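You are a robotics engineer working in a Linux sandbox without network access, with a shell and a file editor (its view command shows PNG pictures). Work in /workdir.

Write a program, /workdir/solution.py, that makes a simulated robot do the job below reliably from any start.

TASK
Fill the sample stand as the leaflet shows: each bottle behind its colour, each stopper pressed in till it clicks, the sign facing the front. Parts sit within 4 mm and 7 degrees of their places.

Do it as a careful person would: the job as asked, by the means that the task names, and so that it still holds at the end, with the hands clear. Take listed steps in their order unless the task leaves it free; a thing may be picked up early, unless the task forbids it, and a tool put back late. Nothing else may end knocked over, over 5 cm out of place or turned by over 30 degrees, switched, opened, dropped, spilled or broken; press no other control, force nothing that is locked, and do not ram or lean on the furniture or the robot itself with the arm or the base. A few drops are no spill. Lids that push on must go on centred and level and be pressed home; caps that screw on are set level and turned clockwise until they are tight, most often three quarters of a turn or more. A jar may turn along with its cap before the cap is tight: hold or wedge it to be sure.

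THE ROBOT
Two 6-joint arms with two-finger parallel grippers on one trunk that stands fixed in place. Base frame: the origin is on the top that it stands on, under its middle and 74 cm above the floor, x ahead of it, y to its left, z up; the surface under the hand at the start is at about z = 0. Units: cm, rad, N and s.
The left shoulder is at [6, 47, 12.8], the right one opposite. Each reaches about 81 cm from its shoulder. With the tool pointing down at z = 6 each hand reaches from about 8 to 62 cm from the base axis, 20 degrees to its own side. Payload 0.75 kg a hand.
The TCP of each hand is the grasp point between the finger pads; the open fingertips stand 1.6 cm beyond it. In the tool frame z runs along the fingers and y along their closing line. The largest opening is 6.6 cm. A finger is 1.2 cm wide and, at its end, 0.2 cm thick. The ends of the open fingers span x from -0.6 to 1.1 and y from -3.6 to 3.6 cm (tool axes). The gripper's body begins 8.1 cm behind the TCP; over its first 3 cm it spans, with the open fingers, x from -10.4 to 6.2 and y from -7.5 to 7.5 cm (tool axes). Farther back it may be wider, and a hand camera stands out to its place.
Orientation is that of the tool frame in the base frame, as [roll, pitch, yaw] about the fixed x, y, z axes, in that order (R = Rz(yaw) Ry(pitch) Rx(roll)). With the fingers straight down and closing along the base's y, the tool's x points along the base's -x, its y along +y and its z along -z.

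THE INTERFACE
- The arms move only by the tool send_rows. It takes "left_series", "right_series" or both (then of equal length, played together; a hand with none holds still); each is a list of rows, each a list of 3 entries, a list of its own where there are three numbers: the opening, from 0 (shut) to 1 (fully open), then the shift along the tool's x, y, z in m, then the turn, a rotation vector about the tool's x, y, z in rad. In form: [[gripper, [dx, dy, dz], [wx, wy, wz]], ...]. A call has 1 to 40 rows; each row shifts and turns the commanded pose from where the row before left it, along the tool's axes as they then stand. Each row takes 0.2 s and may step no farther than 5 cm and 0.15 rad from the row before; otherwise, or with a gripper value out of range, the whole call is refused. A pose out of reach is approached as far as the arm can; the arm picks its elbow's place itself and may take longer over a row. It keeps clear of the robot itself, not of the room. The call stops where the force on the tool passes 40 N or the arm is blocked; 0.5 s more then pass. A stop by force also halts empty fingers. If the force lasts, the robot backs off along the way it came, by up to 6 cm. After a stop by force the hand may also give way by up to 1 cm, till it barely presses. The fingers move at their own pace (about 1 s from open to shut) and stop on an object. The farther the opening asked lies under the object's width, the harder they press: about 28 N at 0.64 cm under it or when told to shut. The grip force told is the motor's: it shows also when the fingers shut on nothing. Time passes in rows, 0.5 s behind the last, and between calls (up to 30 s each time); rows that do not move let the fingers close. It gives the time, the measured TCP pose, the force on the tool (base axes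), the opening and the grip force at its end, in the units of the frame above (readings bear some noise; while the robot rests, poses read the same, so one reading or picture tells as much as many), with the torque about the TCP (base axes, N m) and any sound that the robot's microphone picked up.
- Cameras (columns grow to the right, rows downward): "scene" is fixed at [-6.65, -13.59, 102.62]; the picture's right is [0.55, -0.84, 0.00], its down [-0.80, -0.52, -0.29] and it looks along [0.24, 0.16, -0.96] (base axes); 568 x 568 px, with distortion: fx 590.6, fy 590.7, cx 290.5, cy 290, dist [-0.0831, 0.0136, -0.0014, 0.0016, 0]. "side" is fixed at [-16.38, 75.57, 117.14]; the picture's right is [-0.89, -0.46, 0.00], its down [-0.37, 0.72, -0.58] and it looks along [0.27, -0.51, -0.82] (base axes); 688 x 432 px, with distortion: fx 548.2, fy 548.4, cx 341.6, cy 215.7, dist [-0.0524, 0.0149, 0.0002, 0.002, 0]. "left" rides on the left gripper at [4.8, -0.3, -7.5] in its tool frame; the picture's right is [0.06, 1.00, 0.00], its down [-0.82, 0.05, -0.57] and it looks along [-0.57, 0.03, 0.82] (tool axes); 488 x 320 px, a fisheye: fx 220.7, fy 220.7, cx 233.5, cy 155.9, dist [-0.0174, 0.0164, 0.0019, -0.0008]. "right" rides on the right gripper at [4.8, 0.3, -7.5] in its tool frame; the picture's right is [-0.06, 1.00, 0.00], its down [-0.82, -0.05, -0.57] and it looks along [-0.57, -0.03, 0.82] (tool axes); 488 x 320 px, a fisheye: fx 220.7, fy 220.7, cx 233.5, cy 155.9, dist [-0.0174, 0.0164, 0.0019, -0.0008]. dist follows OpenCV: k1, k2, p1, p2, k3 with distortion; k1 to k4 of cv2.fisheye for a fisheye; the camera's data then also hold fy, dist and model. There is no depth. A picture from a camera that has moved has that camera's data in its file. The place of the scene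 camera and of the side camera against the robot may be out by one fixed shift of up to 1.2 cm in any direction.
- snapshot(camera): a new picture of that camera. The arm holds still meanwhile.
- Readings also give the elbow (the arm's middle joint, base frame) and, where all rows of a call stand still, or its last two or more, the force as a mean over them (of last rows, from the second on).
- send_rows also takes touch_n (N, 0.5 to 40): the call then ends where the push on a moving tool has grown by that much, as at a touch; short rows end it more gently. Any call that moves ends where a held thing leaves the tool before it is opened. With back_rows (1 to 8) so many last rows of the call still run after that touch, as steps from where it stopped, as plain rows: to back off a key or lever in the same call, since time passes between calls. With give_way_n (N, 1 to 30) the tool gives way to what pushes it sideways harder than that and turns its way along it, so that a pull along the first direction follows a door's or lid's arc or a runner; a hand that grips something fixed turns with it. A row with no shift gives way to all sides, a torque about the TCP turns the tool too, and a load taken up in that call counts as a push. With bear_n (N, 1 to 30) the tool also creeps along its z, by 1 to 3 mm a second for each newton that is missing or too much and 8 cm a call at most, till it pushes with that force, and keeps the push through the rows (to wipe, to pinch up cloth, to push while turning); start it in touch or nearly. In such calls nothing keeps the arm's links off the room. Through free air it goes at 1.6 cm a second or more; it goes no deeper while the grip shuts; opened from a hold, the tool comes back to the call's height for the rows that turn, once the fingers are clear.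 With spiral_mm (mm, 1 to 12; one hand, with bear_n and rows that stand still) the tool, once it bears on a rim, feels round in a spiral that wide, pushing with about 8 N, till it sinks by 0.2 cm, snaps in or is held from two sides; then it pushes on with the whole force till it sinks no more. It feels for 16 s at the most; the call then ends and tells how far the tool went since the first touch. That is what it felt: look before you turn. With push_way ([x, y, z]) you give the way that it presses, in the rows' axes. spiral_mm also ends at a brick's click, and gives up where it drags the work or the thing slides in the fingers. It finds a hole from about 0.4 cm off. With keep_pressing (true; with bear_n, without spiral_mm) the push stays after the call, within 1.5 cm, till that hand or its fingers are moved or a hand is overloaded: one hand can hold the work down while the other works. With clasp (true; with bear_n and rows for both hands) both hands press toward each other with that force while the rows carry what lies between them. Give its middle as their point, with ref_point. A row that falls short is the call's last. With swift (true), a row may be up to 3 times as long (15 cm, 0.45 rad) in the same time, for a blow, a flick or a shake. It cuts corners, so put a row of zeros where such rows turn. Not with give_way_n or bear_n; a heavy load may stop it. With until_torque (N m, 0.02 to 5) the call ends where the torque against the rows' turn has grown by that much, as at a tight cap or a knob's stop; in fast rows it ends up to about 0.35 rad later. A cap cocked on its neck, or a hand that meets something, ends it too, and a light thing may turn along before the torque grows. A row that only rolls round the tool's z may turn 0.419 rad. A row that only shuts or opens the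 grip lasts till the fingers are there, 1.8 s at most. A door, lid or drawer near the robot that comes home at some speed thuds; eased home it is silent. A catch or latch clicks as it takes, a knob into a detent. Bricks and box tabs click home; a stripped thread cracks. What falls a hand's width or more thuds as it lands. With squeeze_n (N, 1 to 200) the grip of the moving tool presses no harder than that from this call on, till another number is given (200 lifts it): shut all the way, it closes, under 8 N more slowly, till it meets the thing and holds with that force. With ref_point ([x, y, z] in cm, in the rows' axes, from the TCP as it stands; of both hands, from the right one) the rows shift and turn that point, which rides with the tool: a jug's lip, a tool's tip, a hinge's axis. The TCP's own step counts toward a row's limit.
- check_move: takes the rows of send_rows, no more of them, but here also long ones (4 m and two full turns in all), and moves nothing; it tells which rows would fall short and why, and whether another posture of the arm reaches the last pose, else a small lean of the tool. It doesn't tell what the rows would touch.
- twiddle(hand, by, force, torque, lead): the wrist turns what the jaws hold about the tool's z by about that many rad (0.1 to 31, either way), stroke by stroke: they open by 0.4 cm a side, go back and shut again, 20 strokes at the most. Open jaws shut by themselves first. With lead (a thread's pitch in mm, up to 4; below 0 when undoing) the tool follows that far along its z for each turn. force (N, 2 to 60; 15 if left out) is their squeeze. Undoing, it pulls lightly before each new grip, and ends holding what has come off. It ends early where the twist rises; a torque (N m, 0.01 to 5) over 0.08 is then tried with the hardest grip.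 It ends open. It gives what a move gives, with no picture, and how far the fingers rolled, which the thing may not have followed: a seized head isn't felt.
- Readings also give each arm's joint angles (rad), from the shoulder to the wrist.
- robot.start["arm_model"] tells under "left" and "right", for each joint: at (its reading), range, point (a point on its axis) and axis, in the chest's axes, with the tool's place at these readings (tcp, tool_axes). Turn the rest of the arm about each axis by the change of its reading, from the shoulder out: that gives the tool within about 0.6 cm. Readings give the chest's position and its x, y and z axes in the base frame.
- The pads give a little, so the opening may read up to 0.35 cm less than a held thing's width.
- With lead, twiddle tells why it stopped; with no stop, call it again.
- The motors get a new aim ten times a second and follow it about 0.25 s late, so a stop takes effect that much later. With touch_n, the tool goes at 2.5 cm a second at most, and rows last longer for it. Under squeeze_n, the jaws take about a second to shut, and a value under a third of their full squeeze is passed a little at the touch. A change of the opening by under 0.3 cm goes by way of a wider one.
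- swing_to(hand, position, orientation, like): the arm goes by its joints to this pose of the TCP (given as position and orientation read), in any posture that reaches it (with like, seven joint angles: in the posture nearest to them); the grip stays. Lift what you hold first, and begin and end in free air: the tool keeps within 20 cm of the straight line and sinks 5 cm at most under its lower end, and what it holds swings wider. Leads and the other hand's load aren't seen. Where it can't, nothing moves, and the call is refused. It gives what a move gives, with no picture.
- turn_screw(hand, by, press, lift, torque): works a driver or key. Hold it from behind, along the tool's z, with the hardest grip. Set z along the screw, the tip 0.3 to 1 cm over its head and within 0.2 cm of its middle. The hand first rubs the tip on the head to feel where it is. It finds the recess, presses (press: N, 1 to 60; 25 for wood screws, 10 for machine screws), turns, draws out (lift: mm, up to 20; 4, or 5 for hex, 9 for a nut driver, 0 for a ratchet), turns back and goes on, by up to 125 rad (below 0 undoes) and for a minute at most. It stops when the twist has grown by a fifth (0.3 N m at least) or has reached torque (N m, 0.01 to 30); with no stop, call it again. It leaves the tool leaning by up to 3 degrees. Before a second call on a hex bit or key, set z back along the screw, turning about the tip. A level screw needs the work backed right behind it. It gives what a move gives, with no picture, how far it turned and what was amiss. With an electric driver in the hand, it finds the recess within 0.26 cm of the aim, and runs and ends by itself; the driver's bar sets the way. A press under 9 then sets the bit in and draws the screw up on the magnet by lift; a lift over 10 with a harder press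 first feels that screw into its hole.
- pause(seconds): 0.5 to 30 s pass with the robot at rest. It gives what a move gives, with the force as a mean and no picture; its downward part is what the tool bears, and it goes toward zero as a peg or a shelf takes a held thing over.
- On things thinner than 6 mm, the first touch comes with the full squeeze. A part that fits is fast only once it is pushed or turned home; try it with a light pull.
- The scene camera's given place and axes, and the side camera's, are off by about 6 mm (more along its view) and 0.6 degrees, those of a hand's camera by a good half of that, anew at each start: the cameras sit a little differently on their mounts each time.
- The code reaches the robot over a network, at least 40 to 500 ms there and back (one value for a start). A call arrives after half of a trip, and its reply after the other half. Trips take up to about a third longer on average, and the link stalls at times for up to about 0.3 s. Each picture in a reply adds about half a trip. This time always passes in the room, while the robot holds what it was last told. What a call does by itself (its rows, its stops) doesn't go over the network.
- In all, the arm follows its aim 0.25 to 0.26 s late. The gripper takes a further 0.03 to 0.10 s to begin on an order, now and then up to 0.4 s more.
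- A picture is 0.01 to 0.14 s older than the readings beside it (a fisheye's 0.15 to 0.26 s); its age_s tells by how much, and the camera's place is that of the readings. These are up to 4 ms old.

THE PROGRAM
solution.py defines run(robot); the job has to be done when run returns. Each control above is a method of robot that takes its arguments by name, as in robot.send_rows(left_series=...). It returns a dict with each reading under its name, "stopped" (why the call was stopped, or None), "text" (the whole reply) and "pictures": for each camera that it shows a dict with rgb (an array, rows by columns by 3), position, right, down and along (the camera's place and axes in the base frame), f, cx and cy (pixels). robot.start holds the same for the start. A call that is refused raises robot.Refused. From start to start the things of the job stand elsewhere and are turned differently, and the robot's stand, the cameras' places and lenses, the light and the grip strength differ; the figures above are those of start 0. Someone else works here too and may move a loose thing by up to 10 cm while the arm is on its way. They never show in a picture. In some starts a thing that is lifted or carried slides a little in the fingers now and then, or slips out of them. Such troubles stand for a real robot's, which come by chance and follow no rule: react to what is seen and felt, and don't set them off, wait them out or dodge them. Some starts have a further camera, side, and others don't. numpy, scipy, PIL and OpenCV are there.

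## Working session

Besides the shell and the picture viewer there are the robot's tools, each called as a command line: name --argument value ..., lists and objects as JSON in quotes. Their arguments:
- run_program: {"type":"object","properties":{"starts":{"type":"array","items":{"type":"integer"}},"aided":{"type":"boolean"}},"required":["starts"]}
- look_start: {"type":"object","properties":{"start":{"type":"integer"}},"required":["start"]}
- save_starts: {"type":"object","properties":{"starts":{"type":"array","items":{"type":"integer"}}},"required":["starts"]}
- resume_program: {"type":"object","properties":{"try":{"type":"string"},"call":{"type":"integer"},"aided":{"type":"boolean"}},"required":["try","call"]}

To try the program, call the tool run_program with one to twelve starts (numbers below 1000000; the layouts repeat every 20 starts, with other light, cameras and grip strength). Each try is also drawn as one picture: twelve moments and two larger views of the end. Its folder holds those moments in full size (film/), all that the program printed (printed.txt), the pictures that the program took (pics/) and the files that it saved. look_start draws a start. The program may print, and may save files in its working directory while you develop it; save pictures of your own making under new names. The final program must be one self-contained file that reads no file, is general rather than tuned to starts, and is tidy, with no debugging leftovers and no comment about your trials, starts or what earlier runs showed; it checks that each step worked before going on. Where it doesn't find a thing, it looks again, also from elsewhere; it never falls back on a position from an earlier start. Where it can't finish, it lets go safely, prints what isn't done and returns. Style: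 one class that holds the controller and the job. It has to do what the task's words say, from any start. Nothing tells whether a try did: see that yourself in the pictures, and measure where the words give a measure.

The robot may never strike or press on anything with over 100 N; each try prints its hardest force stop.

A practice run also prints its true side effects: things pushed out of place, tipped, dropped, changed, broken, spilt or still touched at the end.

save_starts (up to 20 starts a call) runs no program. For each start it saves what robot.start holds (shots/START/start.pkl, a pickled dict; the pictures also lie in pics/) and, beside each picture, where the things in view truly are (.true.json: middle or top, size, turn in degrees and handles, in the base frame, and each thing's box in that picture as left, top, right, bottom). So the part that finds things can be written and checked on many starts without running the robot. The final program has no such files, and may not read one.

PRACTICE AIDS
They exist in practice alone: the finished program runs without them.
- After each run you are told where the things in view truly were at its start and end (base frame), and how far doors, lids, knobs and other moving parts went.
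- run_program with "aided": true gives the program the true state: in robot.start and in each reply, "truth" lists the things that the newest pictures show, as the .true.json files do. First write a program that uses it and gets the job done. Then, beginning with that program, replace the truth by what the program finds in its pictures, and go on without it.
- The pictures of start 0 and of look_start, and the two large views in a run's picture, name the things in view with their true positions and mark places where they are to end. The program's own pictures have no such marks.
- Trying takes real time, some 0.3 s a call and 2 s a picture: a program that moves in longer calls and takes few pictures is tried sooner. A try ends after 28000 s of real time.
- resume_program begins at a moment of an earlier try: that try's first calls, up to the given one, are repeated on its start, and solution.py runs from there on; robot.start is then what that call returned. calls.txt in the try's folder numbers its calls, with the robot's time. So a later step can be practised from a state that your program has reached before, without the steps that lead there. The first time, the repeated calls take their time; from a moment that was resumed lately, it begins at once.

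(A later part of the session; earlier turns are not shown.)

```bash
cd /workdir && ls && wc -l src/* && cat dev/build.sh && cat src/a_geom.py src/b_cam.py
```

```text
__pycache__
dev
old
pics
runs
shots
solution.py
src
start0
v
  267 src/a_geom.py
  179 src/b_cam.py
  261 src/c_models.py
  327 src/d_see.py
  203 src/e_move.py
  108 src/f_plan.py
  310 src/g_job.py
 1655 total
#!/bin/bash
# dev/build.sh [dev [extra files]]
cd /workdir
if [ "$1" = dev ]; then shift; cat src/*.py dev/wrap.py "$@" > solution.py; else cat src/*.py > solution.py; fi
python -m py_compile solution.py && wc -l solution.py
"""Fill the sample stand: six bottles, six stoppers and the sign, in the leaflet's order.

Lengths are in cm and angles in rad; poses are 4 x 4 matrices in the base frame.
The arms read some degrees off, so one Kalman filter learns their joint offsets and
the camera mounts together with the poses of all things, from edges in the pictures.
A part that no single hand can take all the way is passed on: bottles and stoppers
by way of a free spot on the table, the sign from hand to hand.
"""
from itertools import islice

import cv2
import numpy as np
from scipy.spatial.transform import Rotation

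HANDS = ('left', 'right')
OTHER = {'left': 'right', 'right': 'left'}
SIDE = {'left': 1, 'right': -1}
X, Y, Z = np.eye(3)
inv = np.linalg.inv
norm = np.linalg.norm


# ------------------------------------------------------------------ poses

def turn(vector):
    return cv2.Rodrigues(np.asarray(vector, float))[0]


def frame(place=(0, 0, 0), axes=np.eye(3)):
    pose = np.eye(4)
    pose[:3, :3], pose[:3, 3] = axes, place
    return pose


def twist(x):
    return frame(x[:3], turn(x[3:]))


def untwist(pose):
    return np.r_[pose[:3, 3], Rotation.from_matrix(pose[:3, :3]).as_rotvec()]


def adjoint(pose):
    axes = pose[:3, :3]
    return np.block([[axes, np.cross(pose[:3, 3], axes.T).T], [np.zeros((3, 3)), axes]])


def flat(x, y, yaw=0.0, z=0.0):
    return frame((x, y, z), turn(yaw * Z))


def raised(pose, height):
    return frame(height * Z) @ pose


def apply(pose, points):
    """Points moved by one pose, or by each of a stack of poses."""
    shift = pose[:, None, :3, 3] if pose.ndim == 3 else pose[:3, 3]
    return np.asarray(points) @ np.swapaxes(pose[..., :3, :3], -1, -2) + shift


def unit(vectors):
    return vectors / (norm(vectors, axis=-1, keepdims=True) + 1e-12)


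def wrap(angle):
    return (angle + np.pi) % (2 * np.pi) - np.pi


def heading(vector):
    return np.arctan2(vector[1], vector[0])


def yaw_of(pose):
    return np.arctan2(-pose[0, 1], pose[1, 1])


def tilt_of(pose):
    return np.arccos(np.clip(pose[2, 2], -1, 1))


def circle(count):
    return np.arange(count) * 2 * np.pi / count


def ring(count):
    return np.c_[np.cos(circle(count)), np.sin(circle(count)), np.zeros(count)]


def grid(*axes):
    return np.stack(np.meshgrid(*axes, indexing='ij'), -1).reshape(-1, len(axes)).astype(float)


def line(start, end, step=2.0, angle=0.12):
    shift = end[:3, 3] - start[:3, 3]
    change = untwist(inv(start) @ end)[3:]
    count = int(max(norm(shift) / step, norm(change) / angle)) + 1
    return [frame(start[:3, 3] + share * shift, start[:3, :3] @ turn(share * change))
            for share in np.arange(1, count + 1) / count]


# ------------------------------------------------------------------ solids

def block(half, low, high, pose=np.eye(4), radius=0.0):
    """An upright box whose upright edges are rounded by the radius."""
    return pose @ frame((low + high) / 2 * Z), np.array([*half, (high - low) / 2]), radius


def post(radius, low, high, pose=np.eye(4)):
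    return block((radius, radius), low, high, pose, radius)


def rod(start, end, radius):
    along = unit(end - start)
    across = unit(np.cross(along, (0.01, 0.02, 1)))
    return post(radius, -2, norm(end - start) + 2, frame(start, np.c_[across, np.cross(along, across), along]))


def moved(pose, solids):
    return [(pose @ place, half, radius) for place, half, radius in solids]


def skin(solids):
    """Points over the surface of the solids."""
    parts = []
    for pose, half, radius in solids:
        if radius:
            points = np.vstack([radius * ring(10) + z * Z for z in np.linspace(-half[2], half[2], 4)])
        else:
            points = grid(*[np.linspace(-size, size, int(size) + 2) for size in half])
        parts.append(apply(pose, points))
    return np.vstack(parts)


def distance(points, solids, limit=6.0):
    """Signed distance of each point from the nearest solid, up to the limit."""
    nearest = np.full(points.shape[:-1], limit)
    low, high = points.reshape(-1, 3).min(0), points.reshape(-1, 3).max(0)
    for pose, half, radius in solids:
        extent = abs(pose[:3, :3]) @ half + limit
        if np.any(pose[:3, 3] + extent < low) or np.any(pose[:3, 3] - extent > high):
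            continue
        x, y, z = np.moveaxis(abs((points - pose[:3, 3]) @ pose[:3, :3]) - half + (radius, radius, 0), -1, 0)
        side = np.hypot(np.maximum(x, 0), np.maximum(y, 0)) + np.minimum(np.maximum(x, y), 0) - radius
        outside = np.hypot(np.maximum(side, 0), np.maximum(z, 0))
        nearest = np.minimum(nearest, outside + np.minimum(np.maximum(side, z), 0))
    return nearest


def blocked(eye, points, solids):
    """Which of the points a solid hides from the eye."""
    hidden = np.zeros(len(points), bool)
    end = 1 - 0.25 / norm(points - eye, axis=1)
    for pose, half, radius in solids:
        if radius:
            pose = pose @ flat(0, 0, heading((eye - pose[:3, 3]) @ pose[:3, :3]))
        start, way = (eye - pose[:3, 3]) @ pose[:3, :3], (points - eye) @ pose[:3, :3] + 1e-9
        size = half + (0.1, 0.1, 0)
        a, b = (-size - start) / way, (size - start) / way
        enter, leave = np.minimum(a, b).max(1), np.maximum(a, b).min(1)
        hidden |= (enter < leave) & (enter > 0) & (enter < end)
    return hidden


# ------------------------------------------------------------------ arm and hand

UPPER_ARM, FOREARM, HAND_LENGTH, WRIST_REACH = np.array([5.955, 0, 30.0]), 30.0, 19.97, 60.1
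JOINT_MIN = np.array([-2.6, -1.7, 0.42, -2.9, 0.15, -2.95])
JOINT_MAX = np.array([2.6, 1.19, 3.05, 2.9, 2.15, 2.95])
COMFORT = np.array([0.3, 0.3, 0.85, 0.4, 0.4, 0.6, 0.3, 0.15, 0.3, 0.4, 0.3, 0.6])     # margins to these limits
FULL_OPENING = 6.6
PAD = np.array([0.27, 0, 1.0])      # where the fingers press, in the tool frame
ARM_BASE = [post(11.5, 0, 1.5), post(7.0, 1.5, 8), post(6.0, 8, 17), block((7, 5), 0, 6, frame(-13 * X))]
BASE_GUARD = [post(13.5, 0, 3), post(8.6, 0, 19)]       # the robot keeps its hands out of this
TRUNK = post(5.5, 0, 23)
GRIPPER = [block((5.1, 7.5), -12.5, -8.1, frame(1.1 * X)), block((3.8, 3.0), -14.5, -8.1, frame(-7.7 * X)),
           block((1.5, 1.5), -9, -7, frame(4.8 * X))]
# Rows of z, least and greatest x, and how far a finger's faces lie outside the opening there.
FINGER = ((1.6, -0.2, 0.8, 0, 0.45), (0.6, -0.5, 1.1, 0.1, 0.8), (-0.5, -0.9, 1.3, 0.2, 1.2),
          (-1.6, -1.3, 1.5, 0.3, 1.7), (-2.8, -1.7, 1.9, 0.4, 2.9), (-4.3, -2.2, 2.1, 0.6, 4.0),
          (-6.2, -2.8, 2.3, 0.8, 4.2))


def tool(place, yaw, lean=0.0):
    """Fingers down, the camera looking toward yaw, the fingertips leaning that way."""
    return frame(place, turn(yaw * Z) @ turn(-lean * Y) @ np.diag([-1.0, 1, -1]))


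def pinch(place, yaw, lean):
    """The tool's pose with its pads at the place."""
    return tool(place, yaw, lean) @ frame(-PAD)


def viewpoint(point, yaw, reach, slant):
    """The tool's pose with the camera seeing the point clear of the fingers, at a slant from straight down."""
    eye = point - reach * turn(yaw * Z) @ (np.sin(slant), 0, -np.cos(slant))
    return tool(eye, yaw, slant - 0.35) @ frame((-4.8, 0, 7.5))


def forward(hand, q):
    """Tool pose, elbow and wrist for six joint angles, measured from the shoulder."""
    sign = -SIDE[hand]
    axes = turn(sign * q[0] * Z) @ turn(q[1] * Y)
    elbow = axes @ UPPER_ARM
    axes = axes @ turn(q[2] * Y)
    wrist = elbow + FOREARM * axes[:, 2]
    axes = axes @ turn(sign * q[3] * Z) @ turn(q[4] * Y) @ turn(sign * q[5] * Z)
    return frame(wrist + HAND_LENGTH * axes[:, 2], axes), elbow, wrist


def backward(hand, pose):
    """Elbow-up joint angles for a tool pose measured from the shoulder."""
    sign = -SIDE[hand]
    wrist = pose[:3, 3] - HAND_LENGTH * pose[:3, 2]
    upper, crank = norm(UPPER_ARM), np.arctan2(UPPER_ARM[0], UPPER_ARM[2])
    cosine = (wrist @ wrist - upper ** 2 - FOREARM ** 2) / (2 * upper * FOREARM)
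    bend = np.arccos(np.clip(cosine, -1, 1))
    waist = heading(wrist)
    lift = (np.arctan2(norm(wrist[:2]), wrist[2]) - crank
            - np.arctan2(FOREARM * np.sin(bend), upper + FOREARM * np.cos(bend)))
    rest = (turn(waist * Z) @ turn((lift + bend + crank) * Y)).T @ pose[:3, :3]
    return np.array([sign * waist, lift, bend + crank, sign * heading(rest[:, 2]),
                     tilt_of(rest), sign * np.arctan2(rest[2, 1], -rest[2, 0])])


def within_limits(hand, pose):
    """The nearest pose, measured from the shoulder, that the arm can take."""
    wrist = apply(pose, -HAND_LENGTH * Z)
    pose = frame(-max(norm(wrist) - WRIST_REACH, 0) * unit(wrist)) @ pose
    return forward(hand, np.clip(backward(hand, pose), JOINT_MIN, JOINT_MAX))[0]


def fingers(opening):
    return [block((x, y / 2), low, high, frame(side * (opening + y) / 2 * Y))
            for side in (-1, 1) for x, y, low, high in ((1.3, 1.4, -1.6, 1.6), (2.5, 4.2, -8.1, -1.6))]


def hand_points(opening):
    """Points over the fingers and the gripper, in the tool frame, and the room that each needs."""
    points = [skin(GRIPPER), grid([-3, 3], [-3, 3], [-15, -18, -21])]
    for z, low, high, inner, outer in FINGER:
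        across = opening / 2 + np.linspace(inner, outer, 3)
        points.append(grid(np.linspace(low, high, 3), np.r_[across, -across], [z]))
    points = np.vstack(points)
    return points, np.interp(points[:, 2], (-8, 0.6, 1.6), (0.8, 0.25, 0.1))


def arc(start, end, pivot):
    """Poses from start to end that swing round the pivot and never turn the wrist through its stop."""
    def polar(pose):
        wrist = pose[:3, 3] - HAND_LENGTH * pose[:3, 2] - pivot
        return np.array([heading(wrist), norm(wrist[:2]), wrist[2], wrap(yaw_of(pose) - heading(wrist))])

    first, way = polar(start), polar(end) - polar(start)
    lean = [turn(-yaw_of(pose) * Z) @ pose[:3, :3] for pose in (start, end)]
    change = Rotation.from_matrix(lean[0].T @ lean[1]).as_rotvec()
    length = norm([way[0] * (first[1] + max(way[1], 0)), way[1], way[2]]) + HAND_LENGTH * norm(change)
    count = int(max(length / 3.0, (abs(way[0] + way[3]) + norm(change)) / 0.13)) + 1
    poses = []
    for share in np.arange(1, count + 1) / count:
        bearing, radius, z, yaw = first + share * way
        axes = turn((bearing + yaw) * Z) @ lean[0] @ turn(share * change)
        wrist = pivot + (radius * np.cos(bearing), radius * np.sin(bearing), z)
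        poses.append(frame(wrist + HAND_LENGTH * axes[:, 2], axes))
    return poses


# ------------------------------------------------------------------ pictures

# Colours as they look once the picture is balanced on the table top.
RGB = {name: np.array(colour, float) for name, colour in {
    'table': (75, 125, 112), 'wood': (165, 142, 82), 'dark': (40, 36, 28), 'paper': (166, 180, 159),
    'purple': (66, 42, 52), 'tray': (100, 97, 73), 'cork': (125, 96, 60),
    'red patch': (190, 78, 60), 'yellow patch': (217, 212, 60), 'orange patch': (215, 142, 50),
    'green patch': (74, 138, 81), 'brown patch': (118, 84, 58), 'black patch': (62, 69, 64),
    'red label': (125, 57, 46), 'yellow label': (132, 128, 28), 'orange label': (148, 90, 23),
    'green label': (51, 96, 53), 'brown label': (79, 57, 38), 'black label': (46, 53, 49),
    'red spice': (104, 107, 89), 'yellow spice': (148, 148, 95), 'orange spice': (170, 139, 87),
    'green spice': (134, 121, 91), 'brown spice': (122, 108, 91), 'black spice': (90, 97, 87)}.items()}


def camera_pose(picture):
    axes = np.c_[picture['right'], picture['down'], picture['along']]
    return frame(picture['position'], Rotation.from_matrix(axes).as_matrix())


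def project(view, points):
    """Pixels of points that are given in the camera's frame."""
    a, b, depth = np.moveaxis(points, -1, 0)
    k = view['dist']
    if view['model'] == 'fisheye':
        radius = np.hypot(a, b) + 1e-9
        angle = np.arctan2(radius, depth)
        t = np.minimum(angle, 1.5) ** 2
        scale = angle * (1 + t * (k[0] + t * (k[1] + t * (k[2] + t * k[3])))) / radius
        x, y = a * scale, b * scale
    else:
        a, b = a / np.maximum(depth, 1e-3), b / np.maximum(depth, 1e-3)
        t = np.minimum(a * a + b * b, 1.5)
        scale = 1 + t * (k[0] + t * (k[1] + t * k[4]))
        x = a * scale + 2 * k[2] * a * b + k[3] * (t + 2 * a * a)
        y = b * scale + k[2] * (t + 2 * b * b) + 2 * k[3] * a * b
    return np.stack([view['f'] * x + view['cx'], view['fy'] * y + view['cy']], -1)


def cells(view, poses, points):
    """Row and column indices of the points, placed by each pose; those outside fall on the border."""
    where = project(view, apply(inv(view['pose']) @ poses, points))
    where = np.clip(where + 0.5, 0, np.subtract(view['free'].shape[::-1], 1)).astype(int)
    return where[..., 1], where[..., 0]


def sample(image, where):
    """Bilinear samples of an image at a rows x columns x 2 array of pixels."""
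    where = where.astype(np.float32)
    return cv2.remap(image, where[..., 0], where[..., 1], cv2.INTER_LINEAR)


def table_gain(view, points):
    """The gain per channel that gives the table top, which most of the points show, its usual colour, or None."""
    rgb, where = cv2.blur(view['rgb'], (5, 5)).astype(float), cells(view, np.eye(4)[None], points)
    shown = rgb[where][view['free'][where] > 0]
    if len(shown) < 40:
        return None
    red, green, blue = np.moveaxis(rgb * RGB['table'] / (np.median(shown, axis=0) + 1), -1, 0)
    teal = (green > 1.25 * red) & (blue > 1.12 * red) & (blue > 0.68 * green) & (green > 45)
    return RGB['table'] / np.median(rgb[teal], axis=0) if teal.mean() > 0.02 else None


def tint(rgb):
    """Two numbers for the hue and one, of little weight, for the brightness."""
    log = np.log(np.asarray(rgb, np.float32) + 12)
    return np.stack([log[..., 0] - log[..., 1] + 0.06, log[..., 2] - log[..., 1] + 0.1, 0.2 * log.mean(-1)], -1)


def likeness(view, colour):
    """From 0 to 1, how much each pixel looks like the named colour; a burnt-out channel may be brighter."""
    if colour not in view['likeness']:
        image, burnt, wanted = view['image'], view['burnt'], tint(RGB[colour])
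        light = np.sum(image * ~burnt, -1) / (~burnt @ RGB[colour] + 1)
        shown = tint(np.maximum(image, burnt * light[..., None] * RGB[colour]))
        tolerance = 0.11 + 0.3 * norm(wanted[:2])
        view['likeness'][colour] = np.exp(-np.sum((shown - wanted) ** 2, -1) / tolerance ** 2)
    return view['likeness'][colour]


def rate(view, marks, poses):
    """How well the picture shows coloured marks at each pose: near 1 if all match, below 0 if none.

    marks lists (points, colour, weight); a negative weight asks for any other colour."""
    total = np.zeros(len(poses))
    for points, colour, weight in marks:
        evidence = (likeness(view, colour) - 0.35) * (view['free'] > 0)
        total += weight * evidence[cells(view, poses, points)].mean(1)
    return total / sum(0.65 * weight if weight > 0 else -0.35 * weight for _, _, weight in marks)


def facing(poses, eye):
    """The poses, turned about their z until their x faces the eye."""
    x, y, _ = np.einsum('ni,nij->jn', eye - poses[:, :3, 3], poses[:, :3, :3])
    spin = np.tile(np.eye(4), (len(poses), 1, 1))
    spin[:, :3, :3] = Rotation.from_rotvec(np.outer(np.arctan2(y, x), Z)).as_matrix()
    return poses @ spin


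def scatter(places, attitudes):
    """Every attitude (a pose) shifted to every place."""
    poses = np.repeat(np.array(attitudes)[None], len(places), 0)
    poses[:, :, :3, 3] += places[:, None]
    return poses.reshape(-1, 4, 4)


def square(centre, reach, step):
    """Places on the table round a centre; the reach may differ along x and y."""
    counts = np.round(np.broadcast_to(reach, 2) / step)
    return grid(*[middle + step * np.arange(-count, count + 1) for middle, count in zip(centre, counts)], [0])


def jostle(poses, step, angles):
    """The poses, each shifted a step every level way and turned on the spot by each angle."""
    turned = np.repeat(poses[None], len(angles), 0)
    turned[:, :, :3, :3] = np.array([turn(angle * Z) for angle in angles])[:, None] @ poses[:, :3, :3]
    return scatter(step * square((0, 0), 1, 1), turned.reshape(-1, 4, 4))


def edges(points, along, outward, step, purity=0.6, weight=1.0):
    """Rows of place, direction, outward direction, outward step of colour, purity and weight.

    The purity is how closely the step in the picture has to match."""
    points = np.asarray(points, float)
    parts = [np.broadcast_to(part, points.shape) for part in (points, along, outward, unit(np.array(step, float)))]
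    return np.c_[np.hstack(parts), np.full(len(points), purity), np.full(len(points), weight)]


def seek_edges(view, seen, model, width):
    """For each edge point in sight, the matching colour step within width pixels, if any."""
    place = project(view, apply(seen, model[:, :3]))
    along = project(view, apply(seen, model[:, :3] + 0.01 * model[:, 3:6])) - place
    outward = project(view, apply(seen, model[:, :3] + 0.01 * model[:, 6:9])) - place
    normal = unit(np.c_[along[:, 1], -along[:, 0]])
    normal *= np.where(np.sum(normal * outward, 1) < 0, -1, 1)[:, None]
    steps = np.arange(-width - 1, width + 1.01, 0.5)
    track = place[:, None] + steps[None, :, None] * normal[:, None]
    free = sample(view['free'], track) > 250
    profile = sample(view['image'], track)
    slope = profile[:, 2:] - profile[:, :-2]
    match = np.einsum('nsc,nc->ns', slope, model[:, 9:12])
    match = np.where(match > model[:, 12:13] * norm(slope, axis=2), match, 0.3 * match)
    peak = (match[:, 1:-1] >= match[:, 2:]) & (match[:, 1:-1] > match[:, :-2]) & free[:, :-4] & free[:, 4:]
    rank = peak * np.sqrt(np.maximum(match[:, 1:-1], 0)) * np.exp(-0.5 * (steps[2:-2] / width) ** 2)
    rows, k = np.arange(len(model)), rank.argmax(1)
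    a, b, c = match[rows, k], match[rows, k + 1], match[rows, k + 2]
    offset = steps[k + 2] + 0.25 * (a - c) / np.minimum(a - 2 * b + c, -1e-6)
    visible = free[:, len(steps) // 2]
    return visible, visible & peak[rows, k] & (b > 2), place + offset[:, None] * normal, normal


def fit_edges(view, seen, spread, outline, widths, start):
    """Fit a thing's pose in the camera's frame, which is expected with a covariance in its own frame.

    outline(eye) gives the edges that show from the eye; they are sought round the pose start.
    Returns how many edge points fit, their share of those in sight, the pose and its covariance."""
    prior, x = inv(spread), untwist(inv(seen) @ start)
    for width in widths:
        pose = seen @ twist(x)
        model = outline(inv(pose)[:3, 3])
        if len(model) < 8:
            return 0, 0.0, seen, spread
        visible, found, target, normal = seek_edges(view, pose, model, width)
        if found.sum() < 8:
            return 0, 0.0, seen, spread
        points, target, normal = model[found, :3], target[found], normal[found]
        for _ in range(3):
            local = apply(seen @ twist(x), points)
            place = project(view, local)
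            miss = np.sum((place - target) * normal, 1)
            slope = np.stack([np.sum((project(view, local + 1e-3 * d) - place) * normal, 1)
                              for d in seen[:3, :3].T], 1) * 1e3
            jacobian = np.c_[slope, np.cross(points @ turn(x[3:]).T, slope)]
            weight = model[found, 13] / (1 + (miss / (0.22 * width)) ** 2) / (0.25 * width ** 2)
            information = jacobian.T @ (jacobian * weight[:, None]) + prior
            x = x - np.linalg.solve(information, jacobian.T @ (weight * miss) + prior @ x)
    good = int(np.sum(abs(miss) < np.maximum(1, 0.05 * norm(slope, axis=1))))
    return good, good / visible.sum(), seen @ twist(x), inv(information)
```

```bash
cd /workdir && cat src/c_models.py
```

```text
# ------------------------------------------------------------------ the things
# Each thing's frame lies under its middle, z up; the front of the stand and the sign is toward -y.

BOTTLES = ('red', 'yellow', 'orange', 'green', 'brown', 'black')
STOPPERS = tuple(f'stopper {number}' for number in range(1, 7))
PARTS = BOTTLES + STOPPERS + ('sign',)
KIND = {**{name: name for name in ('stand', 'tray', 'leaflet', 'holder', 'sign')},
        **dict.fromkeys(BOTTLES, 'bottle'), **dict.fromkeys(STOPPERS, 'stopper')}
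ROUND = ('bottle', 'stopper')

STAND_TOP, STAND_HALF = 4.0, (16.38, 5.12)
HOLES = np.c_[5.2 * (np.arange(6) - 2.5), np.full(6, -0.6), np.zeros(6)]
HOLE_FLOOR, HOLE_RADIUS, PATCH_Y, PATCH_HALF = 1.4, 1.91, -3.85, (2.0, 0.85)
SLOT_FLOOR, SLOT_Y, SLOT_HALF = 2.05, 3.61, (10.06, 0.435)
SIGN_HALF = np.array([10.0, 0.4, 7.25])
TRAY_SEATS = grid([-5.5, 0, 5.5], [-2.8, 2.8], [0.7])
STOPPER_SEAT = 7.1                  # above the foot of its bottle
LEAFLET_FACE = frame(-9.65 * Y, turn(-0.468 * X))
SOLIDS = {
    'stand': [block((16.5, 5.2), 0, STAND_TOP)],
    'tray': [block((8.3, 5.5), 0, 1.8)],
    'holder': [block((11.6, 2.0), 0, 2.4)],
    'leaflet': [block((21.5, 3), 0, 30, LEAFLET_FACE @ frame(2.5 * Y))],
    'sign': [block(SIGN_HALF[:2], 0, 2 * SIGN_HALF[2])],
    'bottle': [post(1.7, 0, 6.7), post(1.25, 6.7, 8.2)],
    'stopper': [post(0.9, 0, 1.1), post(1.35, 1.1, 2.6)]}
CORE = {'stand': (0, 2.2, STAND_TOP), 'tray': (0, 0, 1.8), 'leaflet': (0, -4, 11), 'sign': (0, 0, 14),
        'bottle': (0, 0, 5.5), 'stopper': (0, 0, 2.3)}
RESTS = {**dict.fromkeys(('stand', 'leaflet'), [flat(0, 0, yaw) for yaw in circle(64)]),
         **dict.fromkeys(('tray', 'sign'), [flat(0, 0, yaw) for yaw in circle(48)[:24]]),
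         **dict.fromkeys(ROUND, [np.eye(4)])}
RESTS['sign'] = [raised(pose, 0.45) for pose in RESTS['sign']]
LYING = {'bottle': frame((-4, 0, 1.72), turn(np.pi / 2 * Y)), 'stopper': frame((-1.3, 0, 0.6), turn(1.03 * Y))}
FALLEN = {kind: [flat(0, 0, yaw) @ pose for yaw in circle(20)] for kind, pose in LYING.items()}
LEAST_EDGES = {'stand': 32, 'sign': 25, 'bottle': 20, 'stopper': 12}
LEAST_SHARE = {'stand': 0.5, 'sign': 0.4, 'bottle': 0.42, 'stopper': 0.5}
SURE_SHARE = 0.55                   # of the edges of a thing that is found anew
FINGER_LINES = np.array([[(0.628, 0, 1.481), (-0.112, 0, 1.488)],
                         [(-0.112, 0, 1.488), (-2.704, 0.726, -5.7)],
                         [(0.858, 0.121, 1.6), (1.697, 1.973, -2.6)]])
GLASS = np.array([0.3, 0.5, 0.8])   # the step of colour into glass
FROM_CORK, FROM_PURPLE = (-0.5, 0.5, 0.7), (-0.35, 0.9, 0.05)


def rectangle(x, y, z, half, spacing):
    """Points round a level rectangle, with their directions and outward directions."""
    points, outward = [], []
    for axis, other in ((0, 1), (1, 0)):
        count = int(2 * half[other] / spacing) + 1
        for side in (-1, 1):
            for share in (np.arange(count) + 0.5) / count * 2 - 1:
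                out = side * np.eye(3)[axis]
                points.append((x, y, z) + half[axis] * out + share * (half[other] - 0.15) * np.eye(3)[other])
                outward.append(out)
    return np.array(points), np.cross(Z, outward), np.array(outward)


def hoop(radius, z, count=32):
    """Points round a level circle, with their directions and outward directions."""
    return radius * ring(count) + z * Z, np.cross(Z, ring(count)), ring(count)


def band(radius, angles, heights):
    return np.array([(radius * np.cos(angle), radius * np.sin(angle), z) for angle in angles for z in heights])


def toward(model, eye):
    """For each edge point, the cosine between its outward direction and the way to the eye."""
    return np.sum(unit(eye - model[:, :3]) * model[:, 6:9], 1)


def belt(eye, radius, z, outward, step, **options):
    """The part in sight of an edge round a cylinder."""
    model = edges(*hoop(radius, z), step, **options)
    model = model[toward(model, eye) > 0.08]
    model[:, 6:9] = outward
    return model


def flanks(eye, radius, low, high, step, **options):
    """The two straight outlines of a cylinder."""
    spread = np.arccos(min(radius / (norm(eye[:2]) + 1e-9), 1))
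    parts = []
    for angle in (heading(eye) - spread, heading(eye) + spread):
        points = band(radius, [angle], np.arange(low, high, 0.35))
        parts.append(edges(points, Z, band(1, [angle], [0]), step, **options))
    return np.vstack(parts)[:None if spread > 0.7 else 0]


STAND_PRINT = np.vstack(
    [edges(hole + hoop(HOLE_RADIUS, STAND_TOP, 20)[0], *hoop(1, 0, 20)[1:], RGB['wood'] - RGB['dark'], weight=0.3)
     for hole in HOLES]
    + [edges(*rectangle(hole[0], PATCH_Y, STAND_TOP, PATCH_HALF, 0.5), RGB['wood'] - RGB[colour + ' patch'])
       for hole, colour in zip(HOLES, BOTTLES)]
    + [edges(*rectangle(0, SLOT_Y, STAND_TOP, SLOT_HALF, 0.7), RGB['wood'] - RGB['dark'])])
STAND_RIM = edges(*rectangle(0, 0, STAND_TOP, STAND_HALF, 0.8), RGB['table'] - RGB['wood'], weight=0.6)


def stand_outline(eye):
    return np.vstack([STAND_PRINT, STAND_RIM[toward(STAND_RIM, eye) < 0]])


def bottle_outline(eye, colour):
    label, spice = RGB[colour + ' label'], RGB[colour + ' spice']
    parts = [belt(eye, 1.722, 2.76, -Z, spice - label), belt(eye, 1.722, 5.67, Z, spice - label),
             flanks(eye, 1.722, 3.0, 5.6, RGB['table'] - label, purity=0.2),
             belt(eye, 1.71, 0.34, -Z, unit(RGB['table'] - spice) + unit(RGB['dark'] - spice), purity=0.2)]
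    if unit(eye - 8.2 * Z)[2] > 0.5:
        parts += [edges(*hoop(1.26, 8.18), -GLASS, weight=0.6), edges(*hoop(0.996, 8.18), GLASS, weight=0.6)]
    else:
        parts.append(flanks(eye, 1.26, 7.1, 8.1, -GLASS))
    return np.vstack(parts)


def stopper_outline(eye):
    parts = [flanks(eye, 1.355, 1.25, 2.4, FROM_CORK, purity=0)]
    for radius, z, side in ((1.35, 2.49, 1), (1.34, 1.065, -1)):
        rim = edges(*hoop(radius, z), FROM_CORK, purity=0)
        parts.append(rim[toward(rim, eye) * side * (eye[2] - z) < 0])
    return np.vstack(parts)


SIGN_LABEL = edges(*[part @ turn(-np.pi / 2 * X) for part in rectangle(0, 11.71, SIGN_HALF[1], (9.72, 2.41), 0.8)],
                   RGB['purple'] - RGB['paper'])


def sign_outline(eye):
    """The edges of the board that have the background beside them and, from the front, those of its label."""
    middle = SIGN_HALF[2] * Z
    parts = [SIGN_LABEL] if unit(eye - middle)[1] < -0.3 else []
    for axis in range(3):
        a, b = (axis + 1) % 3, (axis + 2) % 3
        for side_a, side_b in grid([-1, 1], [-1, 1]):
            shown = [side * (eye - middle)[k] > SIGN_HALF[k] for k, side in ((a, side_a), (b, side_b))]
            if shown[0] != shown[1]:
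                out_a, out_b = side_a * np.eye(3)[a], side_b * np.eye(3)[b]
                along = np.linspace(-1, 1, int(4 * SIGN_HALF[axis]) + 3) * (SIGN_HALF[axis] - 0.2)
                points = middle + SIGN_HALF * (out_a + out_b) + np.outer(along, np.eye(3)[axis])
                parts.append(edges(points, np.eye(3)[axis], out_b if shown[0] else out_a, FROM_PURPLE, purity=0))
    model = np.vstack(parts)
    return model[abs(np.sum(unit(eye - model[:, :3]) * model[:, 3:6], 1)) < 0.93]


def finger_lines(opening, side):
    return (FINGER_LINES + opening / 2 * Y) * (1, side, 1)


def mask_hand(view, mount, opening):
    """Take the fingers and the rim of the lens out of the free part of a hand camera's picture."""
    rows, columns = np.indices(view['free'].shape)
    view['free'][np.hypot(columns - view['cx'], rows - view['cy']) > 1.08 * view['f']] = 0
    for side in (-1, 1):
        (tip, corner), (_, root), (_, knuckle) = project(view, apply(inv(mount), finger_lines(opening, side)))
        outside = view['cx'] + side * 300
        shape = np.int32([tip, corner, root, (root[0], 400), (outside, 400), (outside, knuckle[1] - 18),
                          knuckle + (side * 15, -6), knuckle])
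        cv2.fillPoly(view['free'], [shape], 0)
        cv2.polylines(view['free'], [shape], True, 0, 7)


def finger_outline(opening):
    parts = []
    for side in (-1, 1):
        shares = (np.linspace(0.2, 0.8, 6), np.linspace(0.05, 0.9, 22), np.linspace(0.06, 0.8, 18))
        for (a, b), share, outward in zip(finger_lines(opening, side), shares, (-side * Y, -side * Y, X)):
            parts.append(edges(a + share[:, None] * (b - a), b - a, outward, (1, 1.2, 1)))
    return np.vstack(parts)


OUTLINES = {'stand': stand_outline, 'sign': sign_outline, **dict.fromkeys(STOPPERS, stopper_outline),
            **{colour: lambda eye, colour=colour: bottle_outline(eye, colour) for colour in BOTTLES}}

# Coloured marks by which things are searched for; the x of a round thing faces the camera.
MARKS = {
    'stand': [(grid(hole[0] + np.array([-1.2, 0, 1.2]), PATCH_Y + np.array([-0.3, 0.3]), [STAND_TOP]),
               colour + ' patch', 0.5) for hole, colour in zip(HOLES, BOTTLES)]
    + [(np.vstack([grid(np.linspace(-15.6, 15.6, 13), [2.2], [STAND_TOP]),
                   grid(np.linspace(-15.6, 15.6, 7), [-2.2, -0.6], [STAND_TOP]),
                   grid([-15, -12.5, 12.5, 15], [4.2], [STAND_TOP])]), 'wood', 3),
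       (np.vstack([HOLES + STAND_TOP * Z, grid(np.linspace(-9, 9, 7), [SLOT_Y], [STAND_TOP])]), 'wood', -0.6),
       (rectangle(0, 0, 2.0, (19, 7.7), 4)[0], 'wood', -1.2)],
    'tray': [(np.vstack([grid([-7.6, -2.75, 2.75, 7.6], [-4.8, -1.5, 1.5, 4.8], [1.8]),
                         grid([-5.5, 0, 5.5], [0], [1.8])]), 'tray', 2),
             (TRAY_SEATS + 2.5 * Z, 'cork', 0.7),
             (rectangle(0, 0, 0.9, (9.6, 6.8), 3)[0], 'table', 1.5)],
    'leaflet': [(apply(LEAFLET_FACE, grid(np.linspace(-20, 20, 9), [0], [1, 5, 12, 20, 28])), 'paper', 2),
                (apply(LEAFLET_FACE, grid([-22, 22], [0], [2, 6, 10])), 'paper', -1),
                (grid(np.linspace(-20, 20, 9), [-10.6], [0]), 'table', 1)],
    'sign': [(grid(np.linspace(-9.4, 9.4, 7), [0], [3.5, 6, 8.3, 14.3]), 'purple', 3),
             (np.vstack([grid([-10.7, 10.7], [0], [4, 8, 12, 14]),
                         grid(np.linspace(-9, 9, 5), [-1.4, 1.4], [2.4])]), 'purple', -1.5),
             (grid(np.linspace(-11, 11, 6), [-1.4, 1.4], [2.4]), 'table', -1)],
    **dict.fromkeys(STOPPERS, [(np.vstack([hoop(1.0, 2.6, 8)[0], hoop(0.4, 2.6, 4)[0]]), 'cork', 2),
                               (band(1.9, np.linspace(1.2, 5.08, 8), [2.6]), 'cork', -1.5),
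                               (band(2.0, np.linspace(-0.8, 0.8, 3), [1.1]), 'cork', -0.5)]),
    **{colour: [(band(1.7, np.linspace(-0.9, 0.9, 5), [3.4, 5.0]), colour + ' label', 2),
                (np.vstack([band(1.5, np.linspace(-1.2, 1.2, 5), [6.3]), band(1.7, [-0.5, 0.5], [1.6])]),
                 colour + ' spice', 2),
                (band(2.4, [-1.5, 1.5], [1.5, 4, 6.5]), 'table', 0.8)] for colour in BOTTLES}}
PRINT_MARKS = [(grid(np.linspace(-8, 8, 9), [0], [9.8, 11.2, 12.8]), 'purple', -1)]


def faced(view, pose):
    """The sign's pose, turned round if its print is not on the side that was taken for its front."""
    printed = rate(view, PRINT_MARKS, pose[None])[0] > 0
    return pose if printed == (apply(inv(pose), view['pose'][:3, 3])[1] < 0) else pose @ flat(0, 0, np.pi)


def picture_noise(name, seen):
    """The covariance of one picture's fit; the sign's distance shows poorly, and so does its face if seen edge-on."""
    spread = np.diag([0.04] * 3 + [0.001] * 3) ** 2
    if name == 'sign':
        sight = np.r_[inv(seen)[:3, 3] - SIGN_HALF[2] * Z, 0, 0, 0]
        spread += np.outer(sight, sight) * 0.025 ** 2
        spread += np.diag([0.6, 0, 0.6, 0, 0.05, 0]) ** 2 * (abs(unit(sight)[1]) < 0.2)
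    return spread


# ------------------------------------------------------------------ how the parts are handled

SEATS = {**{colour: ('stand', frame(hole + HOLE_FLOOR * Z)) for colour, hole in zip(BOTTLES, HOLES)},
         **{stopper: (colour, frame(STOPPER_SEAT * Z)) for stopper, colour in zip(STOPPERS, BOTTLES)},
         'sign': ('stand', frame((0, SLOT_Y, SLOT_FLOOR)))}
DEPTH = {'bottle': STAND_TOP - HOLE_FLOOR, 'stopper': 1.1, 'sign': STAND_TOP - SLOT_FLOOR}
MIDDLE = {'bottle': 4.1, 'stopper': 1.3, 'sign': SIGN_HALF[2]}
PAD_HEIGHT = {'bottle': 4.8, 'stopper': 2.05, 'sign': 12.3}
PICK_RISE = {'bottle': 5.2, 'stopper': 2.4, 'sign': 4.0}    # from the grip up to where the fingers are clear
OPENING = {'bottle': 5.0, 'stopper': 4.4, 'sign': 3.0}
WIDTH = {'bottle': (2.9, 3.7), 'stopper': (2.2, 2.9), 'sign': (0.5, 1.0)}
CLEAR_HEIGHT = 13.0     # of a part's foot over the filled stand
SETTLE_RISE = 2.0
LEANS, LYING_LEANS = (0, 0.2, 0.35, 0.5, 0.6, -0.2, -0.4), (0, 0.3, 0.55, 0.75, 0.95, -0.3, -0.55, -0.7)
SIGN_GRIPS = [pinch((x, 0, PAD_HEIGHT['sign']), yaw, lean)
              for x, yaw, lean in grid((-8.3, -6, -4, -2, 0, 2, 4, 6, 8.3), (0, np.pi), (-0.3, 0, 0.25, 0.45, 0.65))]
MEETINGS = [flat(x, y, yaw, 14.0) for x, y, yaw in grid((20, 28), (-7, 0, 7), circle(12))]
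PASSING_COST = 2.5
SLIDES = [frame(PAD + (x, 0, z), turn(pitch * Y)) @ frame(-PAD)
          for x, z, pitch in ((0, 0.7, 0), (0, 1.4, 0), (0, -0.7, 0), (0.7, 0, 0), (-0.7, 0, 0),
                              (0, 0, 0.2), (0, 0, -0.2), (0, 0, 0.4), (0, 0, -0.4))]
SIGN_LEANS = (-0.07, -0.035, 0, 0.035, 0.07)        # that the slot allows
FEET = {**dict.fromkeys(ROUND, np.zeros((1, 3))), 'sign': grid([-7, 7], [0], [0])}
CALIBRATION_VIEWS = ((0, 30, 0.45), (0.9, 26, 0.35), (-0.9, 26, 0.35), (0, 23, 0.8), (0.5, 30, 0.7), (-0.5, 30, 0.7))
LOOKOUTS = np.array([(42, 45, 0), (42, 18, 0), (12, 20, 0), (20, 62, 0), (25, -5, 0)])


def awkwardness(held):
    """A cost for holding a part aslant or off its middle."""
    grip = inv(held)
    return 2.5 * tilt_of(grip @ np.diag([1, -1, -1, 1])) ** 2 + 0.025 * norm(apply(grip, PAD)[:2]) ** 2


def centred(held, kind):
    """A part's pose in the tool frame once the fingers have squared and centred it."""
    if kind in ROUND:
        change = np.cross(held[:3, 2], unit(held[:3, 2] * (1, 0, 1)))
    else:
        change = np.cross(held[:3, 1], np.sign(held[1, 1]) * Y)
    held = frame(PAD, turn(change)) @ frame(-PAD) @ held
    return frame(-held[1, 3] * Y) @ held
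```

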